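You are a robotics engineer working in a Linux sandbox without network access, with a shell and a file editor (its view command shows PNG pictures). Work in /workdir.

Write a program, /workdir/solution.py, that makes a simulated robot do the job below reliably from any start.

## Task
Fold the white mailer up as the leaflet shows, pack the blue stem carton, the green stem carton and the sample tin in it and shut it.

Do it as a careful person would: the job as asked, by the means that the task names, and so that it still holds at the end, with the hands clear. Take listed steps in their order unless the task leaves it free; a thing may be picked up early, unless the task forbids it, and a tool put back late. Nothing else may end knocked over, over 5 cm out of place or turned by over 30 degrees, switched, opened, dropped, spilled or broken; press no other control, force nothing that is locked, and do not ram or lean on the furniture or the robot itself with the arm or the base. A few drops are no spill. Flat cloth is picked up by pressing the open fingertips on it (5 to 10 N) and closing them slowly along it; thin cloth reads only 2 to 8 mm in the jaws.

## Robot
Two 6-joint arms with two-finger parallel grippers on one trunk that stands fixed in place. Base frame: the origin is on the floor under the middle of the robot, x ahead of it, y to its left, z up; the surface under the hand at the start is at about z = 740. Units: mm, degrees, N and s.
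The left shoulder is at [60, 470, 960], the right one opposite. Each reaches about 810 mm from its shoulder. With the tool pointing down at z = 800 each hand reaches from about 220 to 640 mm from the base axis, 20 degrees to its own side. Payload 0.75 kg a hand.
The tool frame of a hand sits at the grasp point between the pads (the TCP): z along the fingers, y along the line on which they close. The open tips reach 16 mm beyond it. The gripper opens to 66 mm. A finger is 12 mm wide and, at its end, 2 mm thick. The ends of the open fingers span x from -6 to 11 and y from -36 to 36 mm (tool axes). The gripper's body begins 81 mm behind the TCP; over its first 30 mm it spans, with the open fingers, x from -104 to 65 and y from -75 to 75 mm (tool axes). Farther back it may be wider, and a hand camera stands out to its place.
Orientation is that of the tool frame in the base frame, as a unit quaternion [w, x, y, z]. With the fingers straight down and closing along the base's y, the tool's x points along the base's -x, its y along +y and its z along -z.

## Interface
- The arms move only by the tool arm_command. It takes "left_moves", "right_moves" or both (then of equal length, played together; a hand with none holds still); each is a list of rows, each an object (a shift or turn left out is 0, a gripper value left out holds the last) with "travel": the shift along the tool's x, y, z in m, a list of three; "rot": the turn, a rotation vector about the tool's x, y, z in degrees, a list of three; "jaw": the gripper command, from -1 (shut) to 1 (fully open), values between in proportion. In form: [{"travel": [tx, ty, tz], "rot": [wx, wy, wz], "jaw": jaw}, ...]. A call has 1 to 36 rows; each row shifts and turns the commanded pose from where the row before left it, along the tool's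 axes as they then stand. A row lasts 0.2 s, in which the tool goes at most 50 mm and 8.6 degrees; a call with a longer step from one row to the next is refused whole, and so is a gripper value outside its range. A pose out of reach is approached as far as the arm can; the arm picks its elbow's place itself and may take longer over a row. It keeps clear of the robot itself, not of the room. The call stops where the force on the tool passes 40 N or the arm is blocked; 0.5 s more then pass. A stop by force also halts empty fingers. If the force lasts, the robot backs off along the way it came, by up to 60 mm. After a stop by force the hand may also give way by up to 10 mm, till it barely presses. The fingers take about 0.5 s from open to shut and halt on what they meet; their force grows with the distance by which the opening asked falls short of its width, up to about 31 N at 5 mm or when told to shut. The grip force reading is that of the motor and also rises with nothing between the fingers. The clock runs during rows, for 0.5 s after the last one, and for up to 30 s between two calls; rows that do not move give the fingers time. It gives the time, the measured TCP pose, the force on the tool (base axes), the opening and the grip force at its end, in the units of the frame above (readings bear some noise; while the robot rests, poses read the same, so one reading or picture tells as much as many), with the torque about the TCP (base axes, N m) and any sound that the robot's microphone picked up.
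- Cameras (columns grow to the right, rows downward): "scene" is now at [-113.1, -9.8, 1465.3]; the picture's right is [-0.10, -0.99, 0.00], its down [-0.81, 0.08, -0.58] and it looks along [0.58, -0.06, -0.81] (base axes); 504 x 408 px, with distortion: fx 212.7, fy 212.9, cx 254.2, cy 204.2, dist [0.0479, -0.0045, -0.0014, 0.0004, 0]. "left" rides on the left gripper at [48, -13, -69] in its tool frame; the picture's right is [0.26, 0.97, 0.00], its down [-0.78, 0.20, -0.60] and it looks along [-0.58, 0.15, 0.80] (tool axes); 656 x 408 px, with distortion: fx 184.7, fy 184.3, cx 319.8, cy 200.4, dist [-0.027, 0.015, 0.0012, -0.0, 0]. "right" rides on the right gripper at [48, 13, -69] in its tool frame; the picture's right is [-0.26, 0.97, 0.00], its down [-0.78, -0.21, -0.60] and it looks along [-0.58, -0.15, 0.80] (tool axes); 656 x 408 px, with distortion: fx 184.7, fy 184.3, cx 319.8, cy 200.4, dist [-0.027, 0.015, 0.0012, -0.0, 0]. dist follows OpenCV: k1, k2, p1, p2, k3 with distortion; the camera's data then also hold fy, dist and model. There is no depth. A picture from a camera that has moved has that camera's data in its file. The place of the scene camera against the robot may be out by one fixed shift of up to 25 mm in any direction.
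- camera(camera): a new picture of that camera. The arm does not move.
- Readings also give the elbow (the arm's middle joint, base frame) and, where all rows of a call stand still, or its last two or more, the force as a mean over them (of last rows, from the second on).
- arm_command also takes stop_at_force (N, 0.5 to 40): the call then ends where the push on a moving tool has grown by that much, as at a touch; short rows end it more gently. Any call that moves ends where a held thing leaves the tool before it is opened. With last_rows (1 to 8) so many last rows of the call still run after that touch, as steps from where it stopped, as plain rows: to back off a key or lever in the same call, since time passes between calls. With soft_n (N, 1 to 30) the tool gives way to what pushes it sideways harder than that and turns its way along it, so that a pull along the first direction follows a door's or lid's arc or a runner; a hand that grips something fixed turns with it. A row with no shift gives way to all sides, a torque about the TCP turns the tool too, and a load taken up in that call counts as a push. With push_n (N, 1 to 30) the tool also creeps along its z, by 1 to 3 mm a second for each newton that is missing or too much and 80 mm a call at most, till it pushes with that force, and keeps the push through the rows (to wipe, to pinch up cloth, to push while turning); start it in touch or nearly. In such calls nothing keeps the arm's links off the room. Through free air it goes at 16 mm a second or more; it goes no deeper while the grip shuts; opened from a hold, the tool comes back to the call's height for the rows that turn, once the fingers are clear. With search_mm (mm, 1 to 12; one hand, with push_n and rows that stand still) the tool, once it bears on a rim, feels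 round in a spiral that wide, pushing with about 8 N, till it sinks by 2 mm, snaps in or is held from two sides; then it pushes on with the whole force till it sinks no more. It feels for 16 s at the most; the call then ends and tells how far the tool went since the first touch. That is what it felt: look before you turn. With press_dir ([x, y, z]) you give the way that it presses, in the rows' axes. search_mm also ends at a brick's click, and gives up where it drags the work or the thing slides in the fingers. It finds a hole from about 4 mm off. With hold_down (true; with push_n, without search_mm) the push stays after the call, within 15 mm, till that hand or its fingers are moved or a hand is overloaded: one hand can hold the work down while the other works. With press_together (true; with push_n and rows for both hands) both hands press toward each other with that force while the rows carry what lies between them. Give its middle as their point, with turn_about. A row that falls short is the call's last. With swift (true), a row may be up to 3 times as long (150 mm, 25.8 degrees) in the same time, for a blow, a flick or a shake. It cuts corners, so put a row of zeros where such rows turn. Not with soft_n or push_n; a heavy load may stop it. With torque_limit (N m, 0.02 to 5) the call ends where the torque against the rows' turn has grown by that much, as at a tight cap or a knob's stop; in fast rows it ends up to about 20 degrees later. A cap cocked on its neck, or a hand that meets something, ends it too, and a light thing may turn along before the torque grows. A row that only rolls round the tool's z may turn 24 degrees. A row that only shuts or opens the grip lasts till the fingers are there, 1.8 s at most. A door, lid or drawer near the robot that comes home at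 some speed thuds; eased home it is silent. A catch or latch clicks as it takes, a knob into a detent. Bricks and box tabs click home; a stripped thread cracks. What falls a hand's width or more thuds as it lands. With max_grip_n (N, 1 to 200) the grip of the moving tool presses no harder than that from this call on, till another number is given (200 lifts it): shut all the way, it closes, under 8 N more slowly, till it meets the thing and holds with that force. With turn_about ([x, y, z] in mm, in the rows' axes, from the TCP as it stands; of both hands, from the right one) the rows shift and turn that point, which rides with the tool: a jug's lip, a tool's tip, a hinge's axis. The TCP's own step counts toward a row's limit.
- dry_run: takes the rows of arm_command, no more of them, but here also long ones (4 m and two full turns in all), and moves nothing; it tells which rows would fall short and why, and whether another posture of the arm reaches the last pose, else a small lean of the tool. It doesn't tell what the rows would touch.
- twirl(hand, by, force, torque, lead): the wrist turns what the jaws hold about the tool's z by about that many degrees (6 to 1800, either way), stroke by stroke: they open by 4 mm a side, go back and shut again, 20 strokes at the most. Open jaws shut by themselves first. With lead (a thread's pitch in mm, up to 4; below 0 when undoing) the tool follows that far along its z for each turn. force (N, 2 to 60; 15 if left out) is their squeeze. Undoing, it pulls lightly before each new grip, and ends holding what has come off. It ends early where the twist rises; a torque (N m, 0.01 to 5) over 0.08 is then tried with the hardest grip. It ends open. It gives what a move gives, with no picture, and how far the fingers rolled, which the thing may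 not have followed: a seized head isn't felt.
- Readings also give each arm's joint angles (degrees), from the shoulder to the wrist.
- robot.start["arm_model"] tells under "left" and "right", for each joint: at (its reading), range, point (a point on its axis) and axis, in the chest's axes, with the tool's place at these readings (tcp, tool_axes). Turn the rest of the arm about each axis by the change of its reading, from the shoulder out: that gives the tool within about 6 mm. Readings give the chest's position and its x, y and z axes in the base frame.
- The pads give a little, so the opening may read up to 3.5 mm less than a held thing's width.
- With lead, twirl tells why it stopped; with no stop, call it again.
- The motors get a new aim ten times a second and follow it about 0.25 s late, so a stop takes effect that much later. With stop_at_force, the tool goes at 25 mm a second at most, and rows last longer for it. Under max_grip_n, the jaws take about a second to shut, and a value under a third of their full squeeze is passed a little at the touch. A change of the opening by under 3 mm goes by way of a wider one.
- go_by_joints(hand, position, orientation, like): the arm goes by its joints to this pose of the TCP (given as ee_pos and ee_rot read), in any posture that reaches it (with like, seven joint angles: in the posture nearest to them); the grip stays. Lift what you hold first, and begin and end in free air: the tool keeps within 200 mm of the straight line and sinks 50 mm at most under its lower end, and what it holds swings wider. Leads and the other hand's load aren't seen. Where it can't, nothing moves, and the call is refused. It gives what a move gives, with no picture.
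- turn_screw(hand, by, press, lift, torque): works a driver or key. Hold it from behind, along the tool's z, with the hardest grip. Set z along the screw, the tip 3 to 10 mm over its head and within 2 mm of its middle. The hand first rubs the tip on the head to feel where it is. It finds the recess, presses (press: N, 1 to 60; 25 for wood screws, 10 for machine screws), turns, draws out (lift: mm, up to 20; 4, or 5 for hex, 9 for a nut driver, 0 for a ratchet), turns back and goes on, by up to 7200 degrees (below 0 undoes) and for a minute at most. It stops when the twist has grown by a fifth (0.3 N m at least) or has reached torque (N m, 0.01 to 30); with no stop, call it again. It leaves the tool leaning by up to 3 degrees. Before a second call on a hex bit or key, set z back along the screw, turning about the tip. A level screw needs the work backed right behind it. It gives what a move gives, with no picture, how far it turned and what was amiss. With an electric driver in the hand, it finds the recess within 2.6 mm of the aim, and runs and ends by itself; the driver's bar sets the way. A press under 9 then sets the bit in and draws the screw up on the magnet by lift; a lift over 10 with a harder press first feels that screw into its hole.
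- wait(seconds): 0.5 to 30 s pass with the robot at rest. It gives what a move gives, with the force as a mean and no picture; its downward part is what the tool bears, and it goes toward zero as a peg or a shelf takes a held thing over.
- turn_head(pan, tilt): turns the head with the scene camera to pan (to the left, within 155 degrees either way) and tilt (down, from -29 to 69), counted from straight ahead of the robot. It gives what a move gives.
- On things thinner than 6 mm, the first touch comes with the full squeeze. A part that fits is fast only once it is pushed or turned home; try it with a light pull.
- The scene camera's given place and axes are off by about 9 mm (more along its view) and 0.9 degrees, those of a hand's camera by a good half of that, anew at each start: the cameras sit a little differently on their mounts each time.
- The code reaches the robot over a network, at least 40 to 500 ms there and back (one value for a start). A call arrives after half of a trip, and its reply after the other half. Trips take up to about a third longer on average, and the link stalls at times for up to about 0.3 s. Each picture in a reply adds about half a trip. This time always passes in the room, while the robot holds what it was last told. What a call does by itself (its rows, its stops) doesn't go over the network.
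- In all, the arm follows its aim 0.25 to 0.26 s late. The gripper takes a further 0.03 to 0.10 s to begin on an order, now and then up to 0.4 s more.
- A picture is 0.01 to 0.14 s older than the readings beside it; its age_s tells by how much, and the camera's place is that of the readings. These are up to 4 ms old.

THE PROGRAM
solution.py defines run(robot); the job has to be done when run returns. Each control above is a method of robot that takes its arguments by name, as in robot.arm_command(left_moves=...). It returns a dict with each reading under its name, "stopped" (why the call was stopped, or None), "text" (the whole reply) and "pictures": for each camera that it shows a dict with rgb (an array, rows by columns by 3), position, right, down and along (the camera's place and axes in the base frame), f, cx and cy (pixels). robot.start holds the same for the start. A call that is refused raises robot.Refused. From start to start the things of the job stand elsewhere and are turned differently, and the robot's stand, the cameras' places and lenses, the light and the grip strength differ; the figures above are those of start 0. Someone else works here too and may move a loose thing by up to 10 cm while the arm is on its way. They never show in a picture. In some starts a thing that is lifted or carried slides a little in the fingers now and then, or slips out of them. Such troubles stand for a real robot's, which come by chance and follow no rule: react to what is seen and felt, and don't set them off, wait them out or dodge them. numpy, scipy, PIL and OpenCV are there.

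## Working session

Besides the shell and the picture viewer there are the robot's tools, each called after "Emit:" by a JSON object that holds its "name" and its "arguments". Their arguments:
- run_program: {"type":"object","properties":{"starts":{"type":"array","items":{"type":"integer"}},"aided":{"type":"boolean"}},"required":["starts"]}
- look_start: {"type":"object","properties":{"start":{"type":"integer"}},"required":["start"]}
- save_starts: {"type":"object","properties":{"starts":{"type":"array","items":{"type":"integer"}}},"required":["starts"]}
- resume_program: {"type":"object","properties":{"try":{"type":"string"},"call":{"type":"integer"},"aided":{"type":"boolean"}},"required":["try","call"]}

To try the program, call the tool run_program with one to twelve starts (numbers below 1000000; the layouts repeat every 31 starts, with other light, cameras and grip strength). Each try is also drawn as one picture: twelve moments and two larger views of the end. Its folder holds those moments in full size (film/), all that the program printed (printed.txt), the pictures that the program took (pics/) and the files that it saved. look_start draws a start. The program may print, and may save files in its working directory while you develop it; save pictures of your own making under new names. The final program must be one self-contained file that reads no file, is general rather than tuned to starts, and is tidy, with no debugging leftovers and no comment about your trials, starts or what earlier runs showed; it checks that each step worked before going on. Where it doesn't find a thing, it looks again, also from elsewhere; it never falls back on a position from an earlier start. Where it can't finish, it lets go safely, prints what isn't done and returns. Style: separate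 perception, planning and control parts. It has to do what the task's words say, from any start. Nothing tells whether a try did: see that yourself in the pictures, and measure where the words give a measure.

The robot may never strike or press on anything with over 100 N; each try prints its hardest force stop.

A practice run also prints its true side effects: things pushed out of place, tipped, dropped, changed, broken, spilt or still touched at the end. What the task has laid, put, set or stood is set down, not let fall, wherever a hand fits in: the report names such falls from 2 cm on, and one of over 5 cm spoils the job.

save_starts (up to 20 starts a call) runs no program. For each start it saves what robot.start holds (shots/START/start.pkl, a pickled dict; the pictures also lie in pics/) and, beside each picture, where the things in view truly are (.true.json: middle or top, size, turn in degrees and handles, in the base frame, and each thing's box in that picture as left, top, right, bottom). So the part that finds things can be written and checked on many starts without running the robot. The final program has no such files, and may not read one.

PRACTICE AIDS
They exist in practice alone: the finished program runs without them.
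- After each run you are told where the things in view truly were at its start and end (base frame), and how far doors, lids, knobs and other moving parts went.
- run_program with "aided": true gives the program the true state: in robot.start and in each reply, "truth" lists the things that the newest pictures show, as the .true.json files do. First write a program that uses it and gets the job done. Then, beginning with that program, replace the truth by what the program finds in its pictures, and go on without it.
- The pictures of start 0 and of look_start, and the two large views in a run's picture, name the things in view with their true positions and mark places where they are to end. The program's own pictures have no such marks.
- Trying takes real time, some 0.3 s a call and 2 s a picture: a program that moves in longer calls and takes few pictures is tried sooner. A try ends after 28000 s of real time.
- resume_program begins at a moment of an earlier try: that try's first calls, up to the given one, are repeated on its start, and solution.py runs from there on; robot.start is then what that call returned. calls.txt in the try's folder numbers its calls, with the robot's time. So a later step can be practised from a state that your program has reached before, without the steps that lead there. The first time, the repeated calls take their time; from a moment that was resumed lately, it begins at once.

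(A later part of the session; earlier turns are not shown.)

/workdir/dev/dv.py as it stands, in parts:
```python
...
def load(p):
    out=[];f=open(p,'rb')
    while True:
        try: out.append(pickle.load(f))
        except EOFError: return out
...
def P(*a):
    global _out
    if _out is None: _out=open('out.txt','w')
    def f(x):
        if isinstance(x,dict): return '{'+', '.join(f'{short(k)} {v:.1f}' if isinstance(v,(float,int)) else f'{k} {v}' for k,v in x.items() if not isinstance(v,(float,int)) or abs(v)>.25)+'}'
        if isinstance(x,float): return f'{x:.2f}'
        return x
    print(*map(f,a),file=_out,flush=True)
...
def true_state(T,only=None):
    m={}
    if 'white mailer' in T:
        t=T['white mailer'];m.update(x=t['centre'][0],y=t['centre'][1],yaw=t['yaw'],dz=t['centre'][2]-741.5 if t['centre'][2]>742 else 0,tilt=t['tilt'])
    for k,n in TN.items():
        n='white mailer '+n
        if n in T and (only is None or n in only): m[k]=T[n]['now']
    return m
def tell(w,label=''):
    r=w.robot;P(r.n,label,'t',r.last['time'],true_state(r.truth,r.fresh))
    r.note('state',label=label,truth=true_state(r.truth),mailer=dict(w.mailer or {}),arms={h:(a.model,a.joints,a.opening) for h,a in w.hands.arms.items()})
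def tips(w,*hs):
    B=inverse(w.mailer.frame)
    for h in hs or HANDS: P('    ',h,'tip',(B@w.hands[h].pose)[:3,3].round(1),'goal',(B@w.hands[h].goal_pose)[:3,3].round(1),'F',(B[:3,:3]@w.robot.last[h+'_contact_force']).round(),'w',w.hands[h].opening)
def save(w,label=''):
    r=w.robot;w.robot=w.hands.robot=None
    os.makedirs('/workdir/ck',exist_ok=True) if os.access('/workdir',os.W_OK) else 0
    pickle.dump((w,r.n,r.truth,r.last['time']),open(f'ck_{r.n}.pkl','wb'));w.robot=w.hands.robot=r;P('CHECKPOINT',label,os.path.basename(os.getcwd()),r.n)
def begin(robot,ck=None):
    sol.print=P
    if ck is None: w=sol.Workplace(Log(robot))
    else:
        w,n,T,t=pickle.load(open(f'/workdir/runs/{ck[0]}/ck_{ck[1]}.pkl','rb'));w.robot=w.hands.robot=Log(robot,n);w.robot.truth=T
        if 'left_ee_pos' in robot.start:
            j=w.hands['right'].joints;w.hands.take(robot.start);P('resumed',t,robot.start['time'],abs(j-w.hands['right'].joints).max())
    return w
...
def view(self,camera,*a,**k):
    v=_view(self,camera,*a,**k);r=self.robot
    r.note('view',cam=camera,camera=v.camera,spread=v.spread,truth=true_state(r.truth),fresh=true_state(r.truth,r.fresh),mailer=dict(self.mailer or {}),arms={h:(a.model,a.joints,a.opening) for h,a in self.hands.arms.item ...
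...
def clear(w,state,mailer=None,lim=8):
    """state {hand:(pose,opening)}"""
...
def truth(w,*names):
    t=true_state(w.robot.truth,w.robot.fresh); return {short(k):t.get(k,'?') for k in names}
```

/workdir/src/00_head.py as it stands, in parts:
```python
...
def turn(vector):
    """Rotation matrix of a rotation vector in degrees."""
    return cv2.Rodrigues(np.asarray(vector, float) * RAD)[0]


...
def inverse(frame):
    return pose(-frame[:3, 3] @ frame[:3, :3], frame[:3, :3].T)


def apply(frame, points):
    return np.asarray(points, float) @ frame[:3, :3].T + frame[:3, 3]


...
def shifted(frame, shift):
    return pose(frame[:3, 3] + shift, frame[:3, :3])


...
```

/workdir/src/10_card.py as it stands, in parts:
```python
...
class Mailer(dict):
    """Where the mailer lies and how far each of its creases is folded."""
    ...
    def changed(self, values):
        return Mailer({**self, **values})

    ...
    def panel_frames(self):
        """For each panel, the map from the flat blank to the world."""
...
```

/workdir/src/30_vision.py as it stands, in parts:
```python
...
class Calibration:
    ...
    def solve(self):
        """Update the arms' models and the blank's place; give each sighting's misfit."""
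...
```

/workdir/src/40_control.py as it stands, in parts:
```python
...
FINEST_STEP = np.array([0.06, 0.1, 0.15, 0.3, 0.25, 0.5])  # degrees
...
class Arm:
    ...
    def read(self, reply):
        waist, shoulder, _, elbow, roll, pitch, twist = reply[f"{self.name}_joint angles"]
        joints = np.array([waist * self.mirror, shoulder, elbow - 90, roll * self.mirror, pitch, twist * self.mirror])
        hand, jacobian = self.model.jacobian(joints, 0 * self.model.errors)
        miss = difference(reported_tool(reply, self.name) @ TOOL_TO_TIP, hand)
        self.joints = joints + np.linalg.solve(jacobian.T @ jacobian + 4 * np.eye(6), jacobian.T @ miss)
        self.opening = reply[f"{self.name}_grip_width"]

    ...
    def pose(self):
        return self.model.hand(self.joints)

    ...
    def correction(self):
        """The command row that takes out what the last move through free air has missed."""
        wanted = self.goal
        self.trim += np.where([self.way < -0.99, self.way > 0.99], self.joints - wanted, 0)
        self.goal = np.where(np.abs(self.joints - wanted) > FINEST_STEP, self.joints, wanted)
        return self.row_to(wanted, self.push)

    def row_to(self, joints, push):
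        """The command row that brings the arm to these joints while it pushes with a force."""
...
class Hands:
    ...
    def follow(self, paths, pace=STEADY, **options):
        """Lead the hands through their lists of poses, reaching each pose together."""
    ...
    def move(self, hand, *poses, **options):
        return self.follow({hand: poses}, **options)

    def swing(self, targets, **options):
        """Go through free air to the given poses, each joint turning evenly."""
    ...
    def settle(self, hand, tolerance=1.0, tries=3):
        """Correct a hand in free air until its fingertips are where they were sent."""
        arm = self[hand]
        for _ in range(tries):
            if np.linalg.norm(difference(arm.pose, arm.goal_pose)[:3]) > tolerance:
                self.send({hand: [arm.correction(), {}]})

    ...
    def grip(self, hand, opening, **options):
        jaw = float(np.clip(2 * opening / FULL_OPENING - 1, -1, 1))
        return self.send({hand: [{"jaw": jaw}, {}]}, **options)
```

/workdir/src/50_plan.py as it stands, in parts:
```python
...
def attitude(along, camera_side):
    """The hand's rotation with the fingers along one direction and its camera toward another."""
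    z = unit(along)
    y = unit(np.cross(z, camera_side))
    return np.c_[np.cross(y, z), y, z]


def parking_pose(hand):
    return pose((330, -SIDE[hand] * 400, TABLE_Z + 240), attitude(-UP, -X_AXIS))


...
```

```bash
cd /workdir && ./o
```

```text
== /workdir/runs/017_start14
resumed 150.50 150.50 0.01
     right tip [ 0.9 18.2  1.7] goal [ 0.  20.   1.5] F [-3.  3. 13.] w 65.20
     right tip [-13.5  42.1   1.7] goal [-10.8  49.    1.5] F [ 13. -14.  11.] w 65.60
0.37 {x 414.4, y -91.6, z 741.5, yaw -93.3}
78  t 164.80 {x 406.0, y -93.0, yaw -97.0}
     right tip [ 0.6 18.8  1.8] goal [ 0.  20.   1.5] F [-2.  2. 12.] w 65.60
     right tip [ 0.7 21.3  1.7] goal [ 2.  25.7  1.5] F [ 12. -13.   9.] w 65.60
0.37 {x 414.5, y -92.6, z 741.5, yaw -93.0}
89  t 176.30 {x 406.0, y -94.0, yaw -97.0}
CHECKPOINT  017_start14 91
14:25:38
```

```bash
cd /workdir && cat > solution.py <<'E'
import sys; sys.path.insert(0,'/workdir/dev')
from dv import *
def mir(h,T): return T if h=='right' else np.diag((-1,1,1,1.))@T@np.diag((1,-1,1,1.))
def run(robot):
    w=begin(robot,('009_start14',67)); H=w.hands
    t0=true_state(w.robot.truth); off={k:w.mailer[k]-t0[k] for k in('x','y','yaw')}
    A=Mailer({'x':425,'y':-110,'yaw':-88}); Bm=w.mailer.changed({'x':350})
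    for goal,R,op,F in ((Bm,attitude((-.3,0,-1),(-1,0,0)),0,4),(A,attitude((-.3,0,-1),(-1,0,0)),30,4),(Bm,attitude((-.3,0,-1),(0,-1,0)),0,4),(A,attitude((0,0,-1),(0,-1,0)),0,4)):
        B=w.mailer.frame
        def at(B,z): return {h:[B@mir(h,pose((130,0,z),R))] for h in HANDS}
        H.swing({h:p[0] for h,p in at(B,50).items()},opening=op)
        H.follow(at(B,9)); 
        dz=1.5 if R[2,0]!=0 else 0
        H.follow(at(B,1.5+dz),pace=3,push=-F*UP); tips(w)
        H.follow(at(goal.frame,1.5+dz),pace=6,push=-F*UP)
        t=true_state(w.robot.truth); w.mailer=w.mailer.changed({k:t[k]+off[k] for k in off})
        tips(w)
        H.follow(at(goal.frame,30),pace=20)
        P(goal,w.mailer); tell(w)
    H.swing({h:parking_pose(h) for h in HANDS})
    save(w)
E
```

```text
(no output)
```

Emit:
{"name": "resume_program", "arguments": {"try": "009_start14", "call": 67, "aided": true}}

```text
start 14: the program ran to its end; ended at 200 s after 26 calls; force stops 0; side effects: none; picture: runs/018_start14/film.png
truly, at the start (base frame, mm): white mailer middle [390.0, -103.0, 741.0], turned -97.0 degrees; blue stem carton middle [433.0, 169.0, 749.0], turned 9.0 degrees; white mailer inside top [394.0, -104.0, 743.0], turned -97.0 degrees; green stem carton middle [411.0, -459.0, 749.0], turned -29.0 degrees; sample tin middle [474.0, -349.0, 748.0], turned -98.0 degrees; white mailer right inner wall middle [365.0, -291.0, 741.0], turned to 0.0 degrees (shut 90.0, open 0.0); white mailer right wall top middle [370.0, -257.0, 741.0], turned to 0.0 degrees (shut 90.0, open 0.0); white mailer right outer wall middle [374.0, -222.0, 741.0], turned to -0.0 degrees (shut 90.0, open 0.0); white mailer right front ear middle [292.0, -200.0, 741.0],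 turned to -0.0 degrees (shut 90.0, open 0.0); white mailer right back ear middle [459.0, -222.0, 741.0], turned to 0.0 degrees (shut 90.0, open 0.0); white mailer left front ear middle [321.0, 16.0, 741.0], turned to -0.0 degrees (shut 90.0, open 0.0); white mailer right lid wing middle [545.0, -225.0, 741.0], turned to 0.0 degrees (shut 90.0, open 0.0); white mailer left outer wall middle [405.0, 16.0, 741.0], turned to -0.0 degrees (shut 90.0, open 0.0); white mailer left wall top middle [410.0, 50.0, 741.0], turned to 0.0 degrees (shut 90.0, open 0.0); white mailer front wall middle [305.0, -92.0, 741.0], turned to 0.0 degrees (shut 90.0, open 0.0); white mailer back wall middle [475.0, -114.0, 741.0], turned to -0.0 degrees (shut 90.0, open 0.0)
truly, at the end (base frame, mm): white mailer middle [417.0, -114.0, 742.0], turned -89.0 degrees; blue stem carton middle [433.0, 169.0, 749.0], turned 9.0 degrees; white mailer inside top [421.0, -114.0, 743.0], turned -89.0 degrees; green stem carton middle [411.0, -459.0, 749.0], turned -29.0 degrees; sample tin middle [476.0, -351.0, 748.0], turned -101.0 degrees; white mailer right inner wall middle [420.0, -303.0, 742.0], turned to 0.1 degrees (shut 90.0, open 0.0); white mailer right wall top middle [419.0, -269.0, 742.0], turned to 0.3 degrees (shut 90.0, open 0.0); white mailer right front ear middle [334.0, -224.0, 742.0], turned to 0.0 degrees (shut 90.0, open 0.0); white mailer right outer wall middle [419.0, -234.0, 742.0], turned to -0.0 degrees (shut 90.0, open 0.0); white mailer right back ear middle [503.0, -221.0, 742.0], turned to 0.0 degrees (shut 90.0, open 0.0); white mailer front wall middle [331.0, -115.0, 742.0], turned to 0.0 degrees (shut 90.0, open 0.0); white mailer right lid wing middle [588.0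, -211.0, 742.0], turned to 0.0 degrees (shut 90.0, open 0.0); white mailer left inner wall middle [413.0, 75.0, 742.0], turned to -0.0 degrees (shut 90.0, open 0.0); white mailer back wall middle [502.0, -112.0, 742.0], turned to -0.0 degrees (shut 90.0, open 0.0); white mailer left wall top middle [414.0, 41.0, 742.0], turned to 0.4 degrees (shut 90.0, open 0.0)
truly, parts that move: white mailer right inner wall turns from 90 (shut) to 0 (open) degrees: 0 at the start, 0 to 0.1 on the way, 0.1 at the end; white mailer right wall top turns from 90 (shut) to 0 (open) degrees: 0 at the start, 0 to 0.3 on the way, 0.3 at the end; white mailer right outer wall turns from 90 (shut) to 0 (open) degrees: -0 at the start, -0 to -0 on the way, -0 at the end; white mailer right front ear turns from 90 (shut) to 0 (open) degrees: -0 at the start, -0 to -0 on the way, 0 at the end; white mailer right back ear turns from 90 (shut) to 0 (open) degrees: 0 at the start, 0 to 0 on the way, 0 at the end; white mailer left front ear turns from 90 (shut) to 0 (open) degrees: -0 at the start, -0 to -0 on the way, 0 at the end; white mailer right lid wing turns from 90 (shut) to 0 (open) degrees: 0 at the start, 0 to 0 on the way, 0 at the end; white mailer left outer wall turns from 90 (shut) to 0 (open) degrees: -0 at the start, -0.1 to -0 on the way, -0 at the end
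```

```bash
cd /workdir && ./o
```

```text
== /workdir/runs/018_start14
resumed 150.50 150.50 0.01
     left tip [-131.5   -1.4    2.8] goal [-130.   -0.    3.] F [-7. -8.  9.] w 0.00
     right tip [130.8  -1.6   3.1] goal [130.  -0.   3.] F [1. 1. 9.] w 0.00
     left tip [-131.5  -13.7    3.3] goal [-128.1  -16.     3. ] F [10. 15. -3.] w 0.00
     right tip [132.6 -15.3   3.1] goal [131.9 -16.    3. ] F [-6.  8. -6.] w 0.00
{x 350.0, y -99.8, z 741.5, yaw -96.9} {x 366.1, y -99.8, z 741.5, yaw -96.9}
73  t 162.80 {x 365.0, y -103.0, yaw -97.0}
     left tip [-132.5   -0.9    3. ] goal [-130.   -0.    3.] F [-1.  0.  9.] w 30.00
     right tip [131.3  -0.7   3.3] goal [130.   0.   3.] F [1. 0. 8.] w 30.20
     left tip [-131.8    1.5    2.9] goal [-132.     5.9    3. ] F [-13. -17.   9.] w 29.60
     right tip [126.5  19.8   3.1] goal [127.4  23.8   3. ] F [  5. -13.   9.] w 29.60
{x 425.0, y -110.0, z 741.5, yaw -88.0} {x 410.1, y -111.8, z 741.5, yaw -91.9}
79  t 172.20 {x 411.0, y -115.0, yaw -92.0}
     left tip [-132.5   -3.2    1.7] goal [-130.    -0.     1.5] F [-3. -2. 12.] w 0.00
     right tip [130.7  -2.8   1.7] goal [130.   -0.    1.5] F [-0.  2.  8.] w 0.00
     left tip [-134.   -11.9    2. ] goal [-132.4  -14.5    1.5] F [11. 13. -4.] w 0.00
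     right tip [128.9 -27.8   2. ] goal [127.3 -28.1   1.5] F [-4.  9. -4.] w 0.00
{x 350.0, y -99.8, z 741.5, yaw -96.9} {x 371.1, y -103.8, z 741.5, yaw -93.9}
85  t 185.10 {x 370.0, y -106.0, yaw -94.0}
     left tip [-131.    -1.4    1.3] goal [-130.    -0.     1.5] F [11.  8. 14.] w 0.00
     right tip [130.8  -1.7   1.5] goal [130.   -0.    1.5] F [ 1. -1.  8.] w 0.00
     left tip [-129.4    2.7    1.3] goal [-130.6    6.8    1.5] F [-22. -19.   8.] w 0.00
     right tip [128.8   8.4   1.5] goal [129.3  11.1   1.5] F [  4. -13.   7.] w 0.00
{x 425.0, y -110.0, z 741.5, yaw -88.0} {x 416.1, y -110.8, z 741.5, yaw -88.9}
91  t 194.60 {x 417.0, y -114.0, yaw -89.0, Ltop 0.4, Rtop 0.3}
CHECKPOINT  018_start14 93
14:28:34
```

```bash
cd /workdir && cat >> dev/dv.py <<'E'
def mir(h,T): return T if h=='right' else np.diag((-1,1,1,1.))@T@np.diag((1,-1,1,1.))
def fin(p,R,op,toward): return pose(np.array(p,float)-R[:,1]*np.sign(R[:,1]@toward)*op/2,R)
def ftip(w,h,toward):
    T=inverse(w.mailer.frame)@w.hands[h].pose; return (T[:3,3]+T[:3,1]*np.sign(T[:3,1]@toward)*w.hands[h].opening/2).round(1)
def sync(w):
    t=true_state(w.robot.truth); w.mailer=w.mailer.changed({k:v for k,v in t.items() if k in CREASES})
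E
cat > solution.py <<'E'
import sys; sys.path.insert(0,'/workdir/dev')
from dv import *
def run(robot):
    w=begin(robot,('018_start14',93)); H=w.hands
    # clear items (truth)
    for name,to in (('sample tin',(520,-480)),('green stem carton',(330,-520))):
        R=attitude(-UP,-X_AXIS)
        for z in (120,40):
            t=w.robot.truth[name]; c=np.array(t['centre'])+(1,3,0); 
            if 'carton' in name: R=turn(UP*t['yaw'])@attitude(-UP,-X_AXIS)
            H.move('right',pose(c+z*UP,R),opening=66,pace=25)
        c=np.array(w.robot.truth[name]['centre'])+(1,3,0); H.move('right',pose(c+z*UP,R))
        c[2]=744; H.move('right',pose(c,R)); H.grip('right',0,max_grip_n=12); P(name,c,H['right'].opening)
        R0=attitude(-UP,-X_AXIS)
        H.move('right',pose(c+40*UP,R),pose((*to,784),R0),pose((*to,744),R0),pace=15); H.grip('right',66,max_grip_n=200); H.move('right',pose((*to,860),R0),pace=25)
    B=w.mailer.frame
    R=attitude(-UP,(0,-1,0))
    H.swing({'right':B@pose((90,100,130),R)})
    f=Fit([w.view('right'),w.view('scene')],w.mailer,{'x':10,'y':10,'yaw':5}); w.mailer=f.mailer; P(f.agreement,w.mailer); B=w.mailer.frame
    RL=attitude((-.6,0,-1),(-1,0,0))
    L=lambda z: B@mir('left',pose((178,0,z),RL))
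    H.swing({'left':L(50)},opening=66); H.move('left',L(10)); H.move('left',L(4),pace=3,push=-18*UP)
    save(w)
    op=40
    def at(x,z,T,op): return B@fin((x,186,z),turn((0,T,0))@R,op,(1,0,-1))
    def show(l): P(l,ftip(w,'right',(1,0,-1)),H['right'].opening,truth(w,'right wing','lid','back','x','y','yaw'))
    H.move('right',at(134,25,12,op),at(134,5,12,op),opening=op); H.settle('right')
    H.move('right',at(134,-1.5,12,op),pace=3,push=-1*UP); show('down')
    op=40-2*7; H.grip('right',op); show('closed')
    for a in (3,6,10,15,20,25):
        H.move('right',at(77+50*np.cos(a*RAD),-1.5+54*np.sin(a*RAD),12+a,op),pace=3); show(a)
    H.move('right',at(136,20,35,op)); show('off')
    save(w)
E
```

```text
(no output)
```

Emit:
{"name": "resume_program", "arguments": {"try": "018_start14", "call": 93, "aided": true}}

```text
start 14: the program ran to its end; ended at 261 s after 37 calls; force stops 0; side effects: stem mailer left inner is still touched; picture: runs/019_start14/film.png
truly, at the start (base frame, mm): white mailer middle [390.0, -103.0, 741.0], turned -97.0 degrees; blue stem carton middle [433.0, 169.0, 749.0], turned 9.0 degrees; white mailer inside top [394.0, -104.0, 743.0], turned -97.0 degrees; green stem carton middle [411.0, -459.0, 749.0], turned -29.0 degrees; sample tin middle [474.0, -349.0, 748.0], turned -98.0 degrees; white mailer right inner wall middle [365.0, -291.0, 741.0], turned to 0.0 degrees (shut 90.0, open 0.0); white mailer right wall top middle [370.0, -257.0, 741.0], turned to 0.0 degrees (shut 90.0, open 0.0); white mailer right outer wall middle [374.0, -222.0, 741.0], turned to -0.0 degrees (shut 90.0, open 0.0); white mailer right front ear middle [292.0, -200.0, 741.0], turned to -0.0 degrees (shut 90.0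, open 0.0); white mailer right back ear middle [459.0, -222.0, 741.0], turned to 0.0 degrees (shut 90.0, open 0.0); white mailer left front ear middle [321.0, 16.0, 741.0], turned to -0.0 degrees (shut 90.0, open 0.0); white mailer right lid wing middle [545.0, -225.0, 741.0], turned to 0.0 degrees (shut 90.0, open 0.0); white mailer left outer wall middle [405.0, 16.0, 741.0], turned to -0.0 degrees (shut 90.0, open 0.0); white mailer left wall top middle [410.0, 50.0, 741.0], turned to 0.0 degrees (shut 90.0, open 0.0); white mailer front wall middle [305.0, -92.0, 741.0], turned to 0.0 degrees (shut 90.0, open 0.0); white mailer back wall middle [475.0, -114.0, 741.0], turned to -0.0 degrees (shut 90.0, open 0.0)
truly, at the end (base frame, mm): white mailer middle [417.0, -114.0, 742.0], turned -89.0 degrees; blue stem carton middle [433.0, 169.0, 749.0], turned 9.0 degrees; white mailer inside top [421.0, -114.0, 743.0], turned -89.0 degrees; green stem carton middle [330.0, -523.0, 749.0], turned 0.0 degrees; sample tin middle [519.0, -486.0, 748.0], turned -100.0 degrees; white mailer left inner wall middle [413.0, 75.0, 741.0], turned to 0.4 degrees (shut 90.0, open 0.0); white mailer left wall top middle [414.0, 41.0, 741.0], turned to -0.3 degrees (shut 90.0, open 0.0); white mailer right lid wing middle [588.0, -211.0, 742.0], turned to -0.0 degrees (shut 90.0, open 0.0); white mailer left outer wall middle [414.0, 6.0, 741.0], turned to -0.0 degrees (shut 90.0, open 0.0); white mailer left front ear middle [331.0, -7.0, 742.0], turned to 0.0 degrees (shut 90.0, open 0.0); white mailer left back ear middle [499.0, -4.0, 742.0], turned to 0.0 degrees (shut 90.0, open 0.0); white mailer right back ear middle [503.0, -221.0, 742.0], turned to 0.0 degrees (shut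 90.0, open 0.0); white mailer lid middle [586.0, -111.0, 742.0], turned to 0.0 degrees (shut 90.0, open 0.0); white mailer tuck flap middle [666.0, -110.0, 742.0], turned to 0.0 degrees (shut 90.0, open 0.0); white mailer back wall middle [502.0, -113.0, 742.0], turned to -0.0 degrees (shut 90.0, open 0.0); white mailer left lid wing middle [584.0, -11.0, 742.0], turned to 0.0 degrees (shut 90.0, open 0.0)
truly, parts that move: white mailer right inner wall turns from 90 (shut) to 0 (open) degrees: 0 at the start, 0 to 0.1 on the way, 0.1 at the end; white mailer right wall top turns from 90 (shut) to 0 (open) degrees: 0 at the start, 0 to 0.3 on the way, 0.3 at the end; white mailer right outer wall turns from 90 (shut) to 0 (open) degrees: -0 at the start, -0 to -0 on the way, -0 at the end; white mailer right front ear turns from 90 (shut) to 0 (open) degrees: -0 at the start, -0 to -0 on the way, 0 at the end; white mailer right back ear turns from 90 (shut) to 0 (open) degrees: 0 at the start, 0 to 0 on the way, 0 at the end; white mailer left front ear turns from 90 (shut) to 0 (open) degrees: -0 at the start, -0 to -0 on the way, 0 at the end; white mailer right lid wing turns from 90 (shut) to 0 (open) degrees: 0 at the start, 0 to 0 on the way, -0 at the end; white mailer left outer wall turns from 90 (shut) to 0 (open) degrees: -0 at the start, -0.1 to -0 on the way, -0 at the end
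```

```bash
cd /workdir && ./o
```

```text
== /workdir/runs/019_start14
resumed 200.30 200.30 0.03
sample tin [ 477. -348.  744.] 40.00
green stem carton [ 412. -456.  744.] 33.40
0.98 {x 417.1, y -110.3, z 741.5, yaw -88.4}
CHECKPOINT  019_start14 117
down [132.2 193.3   7.2] 40.00 {x 417.0, y -114.0, yaw -89.0}
closed [125.6 192.8   6.8] 26.00 {x 417.0, y -114.0, yaw -89.0}
3 [127.7 186.    3.9] 26.00 {x 417.0, y -114.0, yaw -89.0}
6 [127.4 187.1   7.9] 26.00 {x 417.0, y -114.0, yaw -89.0}
10 [126.6 187.2  12.7] 26.00 {x 417.0, y -114.0, yaw -89.0}
15 [125.2 187.3  18.1] 26.00 {x 417.0, y -114.0, yaw -89.0}
20 [124.3 188.1  22.3] 26.00 {x 417.0, y -114.0, yaw -89.0}
25 [122.1 190.4  29.4] 26.00 {x 417.0, y -114.0, yaw -89.0}
off [134.6 188.3  25.2] 26.00 {x 417.0, y -114.0, yaw -89.0}
CHECKPOINT  019_start14 130
14:33:09
```

```bash
cd /workdir && cat > dev/servo.py <<'E'
import sys; sys.path.insert(0,'/workdir/dev')
from dv import *
L=load(glob.glob(f'/workdir/runs/{sys.argv[1]}*')[0]+'/log.pkl'); h=sys.argv[2]; a,b=int(sys.argv[3]),int(sys.argv[4])
for n,k,r in L:
    if n=='note' and k['name']=='servo' and a<=k['n']<=b:
        g,aim,way,j,push,op=k['d'][h]
        print(k['n'],'g',g.round(),'j-aim',(j-aim).round(2),'j-g',(j-g).round(2),'way',way.round().astype(int))
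E
python3 dev/servo.py 019 right 110 128
```

```text
110 g [ 30.  40. -28.   0.  79.  27.] j-aim [-0.39  0.35  0.56  0.25 -0.07 -0.5 ] j-g [-0.18 -0.02 -0.04  0.01  0.18 -0.07] way [ 1  1 -1 -1  1  1]
111 g [ 30.  40. -28.   0.  79.  27.] j-aim [-0.37  0.43  0.46  0.26 -0.06 -0.5 ] j-g [-0.15  0.05 -0.15  0.02  0.19 -0.07] way [ 1  1 -1 -1  1  1]
114 g [ 30.  40. -28.   0.  79.  27.] j-aim [-0.32  0.52  0.24  0.27  0.02 -0.49] j-g [-0.11  0.14 -0.36  0.03  0.27 -0.06] way [ 1  1 -1 -1  1  1]
115 g [ 30.  40. -28.   0.  79.  27.] j-aim [-0.31  0.56  0.19  0.26  0.05 -0.41] j-g [-0.1   0.18 -0.41  0.02  0.3   0.02] way [ 1  1 -1 -1  1  1]
116 g [ 30.  40. -28.   0.  79.  27.] j-aim [-0.3   0.58  0.15  0.27  0.09 -0.41] j-g [-0.09  0.2  -0.45  0.03  0.35  0.03] way [ 1  1 -1 -1  1  1]
117 g [ 30.  40. -28.   0.  79.  27.] j-aim [-0.3   0.61  0.13  0.27  0.11 -0.41] j-g [-0.09  0.23 -0.47  0.03  0.36  0.03] way [ 1  1 -1 -1  1  1]
118 g [ 20.  64. -50.  12.  73.  13.] j-aim [-0.06  1.39 -1.52 -0.02  1.48  0.35] j-g [-0.09  1.01 -1.42 -0.08  1.2   0.28] way [-1  1  1  1 -1 -1]
119 g [ 20.  64. -50.  12.  73.  13.] j-aim [-0.22  4.15 -2.05 -0.06  1.36  0.04] j-g [-0.07  0.71 -0.89 -0.04  0.42 -0.31] way [ 0 -1  1  1 -1 -1]
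120 g [ 20.  64. -50.  12.  73.  13.] j-aim [-0.3   3.78 -1.49 -0.02  1.15 -0.09] j-g [-0.08 -0.34  0.24  0.04 -0.   -0.13] way [ 1 -1  1  1 -1 -1]
121 g [ 20.  64. -50.  12.  73.  13.] j-aim [-0.31  1.13 -0.61  0.03  0.62 -0.12] j-g [-0.08 -0.17 -1.2   0.05 -0.53 -0.03] way [ 1  1 -1  1 -1 -1]
122 g [ 20.  65. -50.  12.  72.  13.] j-aim [-0.29  0.88 -0.7   0.04  0.72  0.04] j-g [-0.06 -0.25 -1.16  0.01 -0.2   0.12] way [ 1  1 -1  1 -1 -1]
123 g [ 20.  65. -50.  12.  72.  13.] j-aim [-0.29  1.11 -0.76  0.05  0.73  0.04] j-g [-0.07 -0.03 -1.23  0.01 -0.18  0.11] way [ 1  1 -1  1 -1 -1]
124 g [ 19.  64. -47.  16.  70.  10.] j-aim [-0.04  3.56 -1.09 -0.22  1.02  0.18] j-g [ 0.01 -0.17 -0.19 -0.26  0.48  0.15] way [-1 -1  1  1 -1 -1]
125 g [ 18.  62. -45.  19.  69.   8.] j-aim [-0.06  3.53 -1.05 -0.23  0.92  0.46] j-g [-0.02 -0.18 -0.44 -0.29  0.51  0.4 ] way [-1 -1  1  1 -1 -1]
126 g [ 16.  61. -42.  23.  67.   5.] j-aim [-0.03  3.44 -0.96 -0.25  1.    0.18] j-g [ 0.   -0.22 -0.55 -0.31  0.66  0.1 ] way [-1 -1  1  1 -1 -1]
127 g [ 15.  60. -40.  29.  66.   0.] j-aim [ 0.09  3.13 -0.5  -0.44  0.62  0.32] j-g [ 0.11 -0.51 -0.2  -0.5   0.31  0.24] way [-1 -1  1  1 -1 -1]
128 g [ 13.  60. -38.  35.  66.  -4.] j-aim [ 0.05  3.32 -0.84 -0.57  0.73  0.69] j-g [ 0.07 -0.3  -0.61 -0.63  0.42  0.61] way [-1 -1  1  1 -1 -1]
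```

```bash
cd /workdir && cat > dev/lag.py <<'E'
import sys; sys.path.insert(0,'/workdir/dev')
from dv import *
for run in sys.argv[2:]:
  L=load(glob.glob(f'/workdir/runs/{run}*')[0]+'/log.pkl'); h=sys.argv[1]; last=None
  for n,k,r in L:
    if n=='note' and k['name']=='servo':
        g,aim,way,j,push,op=k['d'][h]
        if last is not None and abs(g-last)[[1,2]].min()>2 and not push.any():
            print(run,k['n'],'g',g[[1,2,4]].round(),'j-aim',(j-aim)[[1,2,4]].round(2),'way',way[[1,2,4]].round().astype(int))
        last=g
E
python3 dev/lag.py right 009 018 019
```

```text
009 3 g [-12.  27.  76.] j-aim [ 1.32  0.11 -0.43] way [-1  1  1]
009 5 g [38. -8. 74.] j-aim [-15.67  11.92   0.64] way [ 1 -1 -1]
009 9 g [ 43. -18.  74.] j-aim [ 0.31  0.82 -0.24] way [ 1 -1  1]
009 12 g [24. 32. 37.] j-aim [  8.82 -18.21  13.55] way [-1  1 -1]
009 16 g [38. -5. 69.] j-aim [ 0.37  0.49 -0.15] way [ 1 -1  1]
009 19 g [ 60. -52. 106.] j-aim [ 0.39  0.86 -0.56] way [ 1 -1  1]
009 22 g [ 9. 23. 59.] j-aim [ 2.18 -0.45  0.45] way [-1  1 -1]
009 25 g [ 7. 37. 26.] j-aim [ 2.54 -3.32  8.72] way [-1  1 -1]
009 29 g [ 53. -45.  81.] j-aim [-0.03  2.04 -1.04] way [ 1 -1  1]
009 35 g [-13.  27.  77.] j-aim [ 1.77 -0.23  0.39] way [-1  1 -1]
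009 74 g [14. 34. 43.] j-aim [ 0.12 -0.38  0.92] way [ 1  1 -1]
009 76 g [18. 36. 36.] j-aim [ 0.   -0.13  0.42] way [ 1  1 -1]
009 87 g [18. 36. 36.] j-aim [ 2.1   0.3  -0.04] way [-1 -1  1]
009 99 g [21. 44. 35.] j-aim [-0.7  -0.14 -0.63] way [1 1 1]
009 123 g [19. 34. 37.] j-aim [-0.71  0.64 -0.39] way [ 1 -1  1]
009 134 g [19. 34. 37.] j-aim [ 1.49  0.42 -0.4 ] way [-1 -1  1]
009 135 g [24. 27. 50.] j-aim [-0.48  0.63 -0.54] way [ 1 -1  1]
009 146 g [24. 27. 50.] j-aim [ 1.63  0.36 -0.29] way [-1  0  1]
009 147 g [18. 40. 30.] j-aim [ 1.12  0.15 -0.36] way [-1  1 -1]
009 158 g [18. 40. 30.] j-aim [ 1.38  0.35 -0.46] way [-1  0  1]
009 169 g [19. 35. 37.] j-aim [ 1.38  0.25 -0.24] way [-1 -1  1]
009 181 g [18. 42. 29.] j-aim [ 1.2  -0.28 -0.54] way [-1  1  1]
009 182 g [25. 45. 43.] j-aim [-0.75 -0.44 -0.34] way [1 1 1]
018 68 g [19. 30. 34.] j-aim [ 0.15 -0.1   0.31] way [ 1  1 -1]
018 80 g [23. 23. 40.] j-aim [ 2.13 -0.12  0.37] way [-1  1 -1]
018 86 g [22. 22. 47.] j-aim [ 0.31  0.57 -0.41] way [ 1 -1  1]
018 92 g [-13.  27.  77.] j-aim [ 1.56 -0.05 -0.48] way [-1  1  1]
019 94 g [22.  5. 64.] j-aim [0.38 0.56 0.49] way [ 1 -1 -1]
019 95 g [30.  9. 52.] j-aim [ 0.32 -0.28  0.52] way [ 1  1 -1]
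019 99 g [39.  2. 50.] j-aim [ 0.28 -0.29  0.66] way [ 1  1 -1]
019 101 g [27. -2. 66.] j-aim [ 2.64  0.51 -0.15] way [-1 -1  1]
019 102 g [ 8. 25. 57.] j-aim [ 2.4  -0.68  0.72] way [-1  1 -1]
019 103 g [18. 29. 43.] j-aim [ 0.39 -0.53  0.61] way [ 1  1 -1]
019 107 g [17. 47. 27.] j-aim [-0.08 -0.62  1.16] way [ 1  1 -1]
019 109 g [-3. 42. 52.] j-aim [ 1.63  0.63 -0.16] way [-1 -1  1]
019 110 g [ 40. -28.  79.] j-aim [ 0.35  0.56 -0.07] way [ 1 -1  1]
019 118 g [ 64. -50.  73.] j-aim [ 1.39 -1.52  1.48] way [ 1  1 -1]
```

```bash
cd /workdir && python3 - <<'E'
p='src/40_control.py'; s=open(p).read()
old=s[s.index("        wanted = self.goal\n"):s.index("        return self.row_to(wanted, self.push)")]
new='''        wanted = self.goal
        jacobian = self.model.jacobian(wanted)[1] * np.repeat((1.0, 0.5), 3)[:, None]
        miss = np.linalg.solve(jacobian.T @ jacobian + 2 * np.eye(6), jacobian.T @ jacobian @ (self.joints - wanted))
        self.trim += np.where([self.way < -0.99, self.way > 0.99], miss, 0)
        self.goal = np.where(np.abs(miss) > FINEST_STEP, wanted + miss, wanted)
'''
open(p,'w').write(s.replace(old,new))
p='dev/dv.py'; s=open(p).read()
s=s.replace("def fin(p,R,op,toward): return pose(np.array(p,float)-R[:,1]*np.sign(R[:,1]@toward)*op/2,R)","def fin(p,R,op,toward): return pose(np.array(p,float)-R[:,1]*np.sign(R[:,1]@toward)*op/2-R[:,0]*np.clip(R[:,0]@toward*30,-1,1)*4.9,R)")
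s=s.replace("*w.hands[h].opening/2).round(1)","*w.hands[h].opening/2+T[:3,0]*np.clip(T[:3,0]@toward*10,-1,1)*4.9).round(1)")
open(p,'w').write(s)
E
cat > solution.py <<'E'
import sys; sys.path.insert(0,'/workdir/dev')
from dv import *
def run(robot):
    w=begin(robot,('019_start14',117)); H=w.hands
    B=w.mailer.frame
    R=attitude((0,.36,-1),(0,-1,0))
    op=40
    def at(x,z,T,op): return B@fin((x,186,z),turn((0,T,0))@R,op,(1,0,-1))
    def show(l): 
        w.view('right'); P(l,ftip(w,'right',(1,0,-1)),H['right'].opening,truth(w,'right wing','lid','back','x','y','yaw'))
    H.move('right',at(134,25,12,op),at(134,5,12,op),opening=op); H.settle('right')
    H.move('right',at(134,-1.5,12,op),pace=3,push=-1*UP); show('down')
    def show(l): P(l,ftip(w,'right',(1,0,-1)),H['right'].opening,truth(w,'right wing','lid','back','x','y','yaw'))
    op=40-2*7; H.grip('right',op); show('closed')
    for a in (3,6,10,15,20,25):
        H.move('right',at(77+50*np.cos(a*RAD),-1.5+54*np.sin(a*RAD),12+a,op),pace=3); show(a)
    H.move('right',at(136,20,35,op)); show('off')
    save(w)
E
```

```text
(no output)
```

Emit:
{"name": "resume_program", "arguments": {"try": "019_start14", "call": 117, "aided": true}}

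```text
start 14: the program ran to its end; ended at 261 s after 14 calls; force stops 0; side effects: stem mailer left inner is still touched; picture: runs/020_start14/film.png
truly, at the start (base frame, mm): white mailer middle [390.0, -103.0, 741.0], turned -97.0 degrees; blue stem carton middle [433.0, 169.0, 749.0], turned 9.0 degrees; white mailer inside top [394.0, -104.0, 743.0], turned -97.0 degrees; green stem carton middle [411.0, -459.0, 749.0], turned -29.0 degrees; sample tin middle [474.0, -349.0, 748.0], turned -98.0 degrees; white mailer right inner wall middle [365.0, -291.0, 741.0], turned to 0.0 degrees (shut 90.0, open 0.0); white mailer right wall top middle [370.0, -257.0, 741.0], turned to 0.0 degrees (shut 90.0, open 0.0); white mailer right outer wall middle [374.0, -222.0, 741.0], turned to -0.0 degrees (shut 90.0, open 0.0); white mailer right front ear middle [292.0, -200.0, 741.0], turned to -0.0 degrees (shut 90.0, open 0.0); white mailer right back ear middle [459.0, -222.0, 741.0], turned to 0.0 degrees (shut 90.0, open 0.0); white mailer left front ear middle [321.0, 16.0, 741.0], turned to -0.0 degrees (shut 90.0, open 0.0); white mailer right lid wing middle [545.0, -225.0, 741.0], turned to 0.0 degrees (shut 90.0, open 0.0); white mailer left outer wall middle [405.0, 16.0, 741.0], turned to -0.0 degrees (shut 90.0, open 0.0); white mailer left wall top middle [410.0, 50.0, 741.0], turned to 0.0 degrees (shut 90.0, open 0.0); white mailer front wall middle [305.0, -92.0, 741.0], turned to 0.0 degrees (shut 90.0, open 0.0); white mailer back wall middle [475.0, -114.0, 741.0], turned to -0.0 degrees (shut 90.0, open 0.0)
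truly, at the end (base frame, mm): white mailer middle [419.0, -114.0, 742.0], turned -88.0 degrees; blue stem carton middle [433.0, 169.0, 749.0], turned 9.0 degrees; white mailer inside top [423.0, -114.0, 743.0], turned -88.0 degrees; green stem carton middle [330.0, -523.0, 749.0], turned 0.0 degrees; sample tin middle [519.0, -486.0, 748.0], turned -100.0 degrees; white mailer left inner wall middle [413.0, 75.0, 741.0], turned to 0.7 degrees (shut 90.0, open 0.0); white mailer left wall top middle [414.0, 41.0, 741.0], turned to -0.6 degrees (shut 90.0, open 0.0); white mailer right lid wing middle [591.0, -209.0, 742.0], turned to 1.0 degrees (shut 90.0, open 0.0); white mailer left outer wall middle [415.0, 6.0, 742.0], turned to -0.0 degrees (shut 90.0, open 0.0); white mailer right back ear middle [506.0, -220.0, 742.0], turned to 0.0 degrees (shut 90.0, open 0.0); white mailer left front ear middle [332.0, -8.0, 742.0], turned to 0.2 degrees (shut 90.0, open 0.0); white mailer left back ear middle [500.0, -3.0, 742.0], turned to 0.2 degrees (shut 90.0, open 0.0); white mailer lid middle [588.0, -109.0, 742.0], turned to -0.0 degrees (shut 90.0, open 0.0); white mailer tuck flap middle [668.0, -107.0, 742.0], turned to -0.2 degrees (shut 90.0, open 0.0); white mailer back wall middle [504.0, -112.0, 742.0], turned to 0.1 degrees (shut 90.0, open 0.0); white mailer right outer wall middle [422.0, -234.0, 742.0], turned to -0.0 degrees (shut 90.0, open 0.0)
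truly, parts that move: white mailer right inner wall turns from 90 (shut) to 0 (open) degrees: 0 at the start, 0 to 0.1 on the way, 0.1 at the end; white mailer right wall top turns from 90 (shut) to 0 (open) degrees: 0 at the start, 0 to 0.3 on the way, 0.3 at the end; white mailer right outer wall turns from 90 (shut) to 0 (open) degrees: -0 at the start, -0 to -0 on the way, -0 at the end; white mailer right front ear turns from 90 (shut) to 0 (open) degrees: -0 at the start, -0 to -0 on the way, 0 at the end; white mailer right back ear turns from 90 (shut) to 0 (open) degrees: 0 at the start, 0 to 0 on the way, 0 at the end; white mailer left front ear turns from 90 (shut) to 0 (open) degrees: -0 at the start, -0 to 0.2 on the way, 0.2 at the end; white mailer right lid wing turns from 90 (shut) to 0 (open) degrees: 0 at the start, 0 to 3.5 on the way, 1 at the end; white mailer left outer wall turns from 90 (shut) to 0 (open) degrees: -0 at the start, -0 to 1 on the way, -0 at the end
```

```bash
cd /workdir && ./o
```

```text
== /workdir/runs/020_start14
resumed 245.00 245.00 0.01
down [133.7 186.7  -0.6] 40.00 {x 417.0, y -114.0, yaw -89.0}
closed [130.4 188.   -0.1] 26.40 {x 417.0, y -114.0, yaw -89.0}
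3 [130.  187.3   2.3] 26.40 {Rwing 2.5, x 417.0, y -114.0, yaw -89.0}
6 [129.8 187.8   4.1] 26.40 {Rwing 2.8, x 418.0, y -114.0, yaw -89.0}
10 [129.9 187.9   8.3] 26.40 {Rwing 3.2, lid -0.4, x 418.0, y -114.0, yaw -89.0}
15 [129.3 188.5  14.3] 26.40 {Rwing 3.5, lid -0.3, x 418.0, y -114.0, yaw -89.0}
20 [128.9 188.5  18.2] 26.40 {Rwing 3.5, lid -0.3, x 418.0, y -114.0, yaw -89.0}
25 [126.1 190.5  24.8] 26.00 {Rwing 1.0, x 419.0, y -114.0, yaw -88.0}
off [134.3 189.   23.2] 26.00 {Rwing 1.0, x 419.0, y -114.0, yaw -88.0}
CHECKPOINT  020_start14 131
14:37:58
```

```bash
cd /workdir && cat > solution.py <<'E'
import sys; sys.path.insert(0,'/workdir/dev')
from dv import *
def run(robot):
    w=begin(robot,('019_start14',117)); H=w.hands
    B=w.mailer.frame
    RL=attitude((-.7,0,-1),(-1,0,0))
    def hold(x,y,RL=RL):
        L=lambda z: B@mir('left',fin((x,y,z),RL,0,-UP))
        H.move('left',shifted(H['left'].pose,30*UP)); H.move('left',L(30),L(8),pace=20,opening=30); H.move('left',L(1.5),pace=3,push=-18*UP); tips(w,'left')
    hold(45,25)
    R=attitude((-.4,0,-1),(-1,0,0))
    def at(y,z,T,op): return B@fin((30,y,z),turn((T,0,0))@R,op,(0,-1,-1))
    def show(l): P(l,ftip(w,'right',(0,-1,-1)),H['right'].opening,truth(w,'front','x','y','yaw','tilt'))
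    op=40
    P(clear(w,{'right':(at(-120,0,12,op),op)}))
    H.swing({'right':at(-120,50,12,op)},opening=op)
    H.move('right',at(-120,5,12,op)); H.settle('right')
    H.move('right',at(-120,-1.5,12,op),pace=3,push=-1*UP); w.view('right'); show('down')
    op=40-2*9; H.grip('right',op); show('closed')
    for a in (3,6,10,15,20,25,30):
        H.move('right',at(-54-57*np.cos(a*RAD),-1.5+60*np.sin(a*RAD),12+a*.3,op),pace=3); show(a)
    H.move('right',at(-122,25,20,op)); show('off')
    H.move('right',at(-100,70,0,op))
    H.swing({'right':B@pose((150,100,130),attitude(-UP,(0,-1,0)))})
    sync(w); f=Fit([w.view('right')],w.mailer,{'x':10,'y':10,'yaw':5,'front':5}); w.mailer=f.mailer; P(f.agreement,w.mailer); B=w.mailer.frame
    hold(55,150,attitude((-.7,.5,-1),(-1,0,0)))
    R=attitude((0,.36,-1),(0,-1,0))
    op=40
    def at(x,z,T,op): return B@fin((x,180,z),turn((0,T,0))@R,op,(1,0,-1))
    H.move('right',at(134,25,12,op),at(134,5,12,op),opening=op); H.settle('right')
    def show(l): P(l,ftip(w,'right',(1,0,-1)),H['right'].opening,truth(w,'right wing','lid','back','x','y','yaw'))
    H.move('right',at(134,-1.5,12,op),pace=3,push=-1*UP);w.view('right');  show('down')
    op=40-2*7; H.grip('right',op); show('closed')
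    for a in (3,6,10,15,20,25):
        H.move('right',at(77+50*np.cos(a*RAD),-1.5+52*np.sin(a*RAD),12+a*.3,op),pace=3); show(a)
    H.move('right',at(136,20,20,op)); show('off')
    save(w)
E
```

```text
(no output)
```

Emit:
{"name": "resume_program", "arguments": {"try": "019_start14", "call": 117, "aided": true}}

```text
start 14: the program crashed; ended at 270 s after 18 calls; force stops 0; side effects: stem mailer is still touched; picture: runs/021_start14/film.png
truly, at the start (base frame, mm): white mailer middle [390.0, -103.0, 741.0], turned -97.0 degrees; blue stem carton middle [433.0, 169.0, 749.0], turned 9.0 degrees; white mailer inside top [394.0, -104.0, 743.0], turned -97.0 degrees; green stem carton middle [411.0, -459.0, 749.0], turned -29.0 degrees; sample tin middle [474.0, -349.0, 748.0], turned -98.0 degrees; white mailer right inner wall middle [365.0, -291.0, 741.0], turned to 0.0 degrees (shut 90.0, open 0.0); white mailer right wall top middle [370.0, -257.0, 741.0], turned to 0.0 degrees (shut 90.0, open 0.0); white mailer right outer wall middle [374.0, -222.0, 741.0], turned to -0.0 degrees (shut 90.0, open 0.0); white mailer right front ear middle [292.0, -200.0, 741.0], turned to -0.0 degrees (shut 90.0, open 0.0); white mailer right back ear middle [459.0, -222.0, 741.0], turned to 0.0 degrees (shut 90.0, open 0.0); white mailer left front ear middle [321.0, 16.0, 741.0], turned to -0.0 degrees (shut 90.0, open 0.0); white mailer right lid wing middle [545.0, -225.0, 741.0], turned to 0.0 degrees (shut 90.0, open 0.0); white mailer left outer wall middle [405.0, 16.0, 741.0], turned to -0.0 degrees (shut 90.0, open 0.0); white mailer left wall top middle [410.0, 50.0, 741.0], turned to 0.0 degrees (shut 90.0, open 0.0);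 white mailer front wall middle [305.0, -92.0, 741.0], turned to 0.0 degrees (shut 90.0, open 0.0); white mailer back wall middle [475.0, -114.0, 741.0], turned to -0.0 degrees (shut 90.0, open 0.0)
truly, at the end (base frame, mm): white mailer middle [417.0, -112.0, 741.0], turned -88.0 degrees; blue stem carton middle [433.0, 169.0, 749.0], turned 9.0 degrees; white mailer inside top [421.0, -112.0, 743.0], turned -88.0 degrees; green stem carton middle [330.0, -523.0, 749.0], turned 0.0 degrees; sample tin middle [519.0, -486.0, 748.0], turned -100.0 degrees; white mailer front wall middle [332.0, -115.0, 742.0], turned to 1.2 degrees (shut 90.0, open 0.0); white mailer left outer wall middle [414.0, 8.0, 742.0], turned to 0.2 degrees (shut 90.0, open 0.0); white mailer back wall middle [503.0, -110.0, 742.0], turned to 0.1 degrees (shut 90.0, open 0.0); white mailer left back ear middle [498.0, -1.0, 742.0], turned to 0.2 degrees (shut 90.0, open 0.0); white mailer right front ear middle [337.0, -224.0, 742.0], turned to 0.0 degrees (shut 90.0, open 0.0); white mailer left wall top middle [412.0, 42.0, 742.0], turned to -0.1 degrees (shut 90.0, open 0.0); white mailer left front ear middle [330.0, -6.0, 742.0], turned to 0.1 degrees (shut 90.0, open 0.0); white mailer left inner wall middle [411.0, 77.0, 742.0], turned to 0.1 degrees (shut 90.0, open 0.0); white mailer right outer wall middle [421.0, -232.0, 742.0], turned to 0.3 degrees (shut 90.0, open 0.0); white mailer left lid wing middle [584.0, -7.0, 742.0], turned to 0.0 degrees (shut 90.0, open 0.0); white mailer lid middle [587.0, -107.0, 742.0], turned to -0.0 degrees (shut 90.0, open 0.0)
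truly, parts that move: white mailer right inner wall turns from 90 (shut) to 0 (open) degrees: 0 at the start, 0 to 0 on the way, 0 at the end; white mailer right wall top turns from 90 (shut) to 0 (open) degrees: 0 at the start, 0 to 0.3 on the way, 0.3 at the end; white mailer right outer wall turns from 90 (shut) to 0 (open) degrees: -0 at the start, -0 to 0.3 on the way, 0.3 at the end; white mailer right front ear turns from 90 (shut) to 0 (open) degrees: -0 at the start, -0 to -0 on the way, 0 at the end; white mailer right back ear turns from 90 (shut) to 0 (open) degrees: 0 at the start, 0 to 0 on the way, 0 at the end; white mailer left front ear turns from 90 (shut) to 0 (open) degrees: -0 at the start, -0 to 0.1 on the way, 0.1 at the end; white mailer right lid wing turns from 90 (shut) to 0 (open) degrees: 0 at the start, 0 to 0 on the way, 0 at the end; white mailer left outer wall turns from 90 (shut) to 0 (open) degrees: -0 at the start, -0 to 0.2 on the way, 0.2 at the end
Traceback (most recent call last):
  File "solution.py", line 21, in run
    H.move('right',at(-54-57*np.cos(a*RAD),-1.5+60*np.sin(a*RAD),12+a*.3,op),pace=3); show(a)
    ~~~~~~^^^^^^^^^^^^^^^^^^^^^^^^^^^^^^^^^^^^^^^^^^^^^^^^^^^^^^^^^^^^^^^^^^^^^^^^^^
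  File "/workdir/src/40_control.py", line 140, in move
    return self.follow({hand: poses}, **options)
           ~~~~~~~~~~~^^^^^^^^^^^^^^^^^^^^^^^^^^
  File "/workdir/src/40_control.py", line 135, in follow
    raise StepFailed(f"the {hand} hand cannot reach that far")
sol.StepFailed: the right hand cannot reach that far
```

```bash
cd /workdir && ./o
```

```text
== /workdir/runs/021_start14
resumed 245.00 245.00 0.01
     left tip [-42.8  24.4   4.1] goal [-41.   25.    4.3] F [ 4.  3. 19.] w 29.80
right joints [48. 25. 36. 50.  8. 84.]; r.f--front 1
down [  29.4 -120.4   -0.6] 40.00 {x 416.0, y -112.0, yaw -89.0}
closed [  29.2 -115.6   -0.8] 22.40 {x 417.0, y -112.0, yaw -88.0}
3 [  28.8 -115.5    0.3] 22.60 {front 0.8, x 417.0, y -112.0, yaw -88.0}
6 [  29.  -115.1    3. ] 22.40 {front 3.2, x 417.0, y -112.0, yaw -88.0}
10 [  28.2 -110.5   10. ] 21.80 {front 1.2, x 417.0, y -112.0, yaw -88.0}
15 [  29.4 -108.5   14.7] 21.80 {front 1.2, x 417.0, y -112.0, yaw -88.0}
20 [  29.5 -107.2   19.6] 21.80 {front 1.2, x 417.0, y -112.0, yaw -88.0}
25 [  29.4 -105.2   24.3] 21.80 {front 1.2, x 417.0, y -112.0, yaw -88.0}
14:43:30
```

```bash
cd /workdir && cat > solution.py <<'E'
import sys; sys.path.insert(0,'/workdir/dev')
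from dv import *
def run(robot):
    w=begin(robot,('019_start14',117)); H=w.hands
    B=w.mailer.frame
    RL=attitude((-.7,0,-1),(-1,0,0))
    def hold(x,y,RL=RL):
        L=lambda z: B@mir('left',fin((x,y,z),RL,0,-UP))
        H.move('left',shifted(H['left'].pose,30*UP)); H.move('left',L(30),L(8),pace=20,opening=30); H.move('left',L(1.5),pace=3,push=-18*UP); tips(w,'left')
    R=attitude(-UP,(0,-1,0))
    for name,hy,y,x0,r,T,over in (('right front ear',-80,-78,84.8,50.3,12,2.5),('right back ear',80,78,84.8,50.3,12,5),('right inner',0,0,155,65,12,3)):
        hold(50,hy)
        op=40
        H.move('right',B@pose((130,y,120),R),opening=op,pace=25)
        sync(w); f=Fit([w.view('right')],w.mailer,{'x':10,'y':10,'yaw':5}); w.mailer=f.mailer; P(name,f.agreement,w.mailer); B=w.mailer.frame
        def at(x,z,T,op): return B@fin((x,y,z),turn((0,T,0))@R,op,(1,0,-1))
        def show(l):
            sync(w); p=ftip(w,'right',(1,0,-1)); q=apply(inverse(w.mailer.panel_frames()[name])@B,p)
            P(l,p[[0,2]],'rel',(q[[0,2]]-(x0+r,0)).round(1),'ang',[w.mailer[k] for k in ((name,) if 'ear' in name else ('right outer','right top',name))])
        e=x0+r
        H.move('right',at(e+3,25,T,op),at(e+3,5,T,op)); H.settle('right')
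        H.move('right',at(e+3,-1.5,T,op),pace=3,push=-1*UP); show('down')
        op=40-2*(3+over); H.grip('right',op); show('closed')
        for a in (2,4,6,8,10,13,16,20,25,30,35):
            H.move('right',at(x0+(r-over)*np.cos(a*RAD),-1.5+(r-over)*np.sin(a*RAD),T,op),pace=3); show(a)
            if a>4 and w.mailer[name]<1.3: break
        H.move('right',at(e+8,25,T,op)); show('off')
        H.move('right',at(e+8,80,T,op))
    save(w)
E
```

```text
(no output)
```

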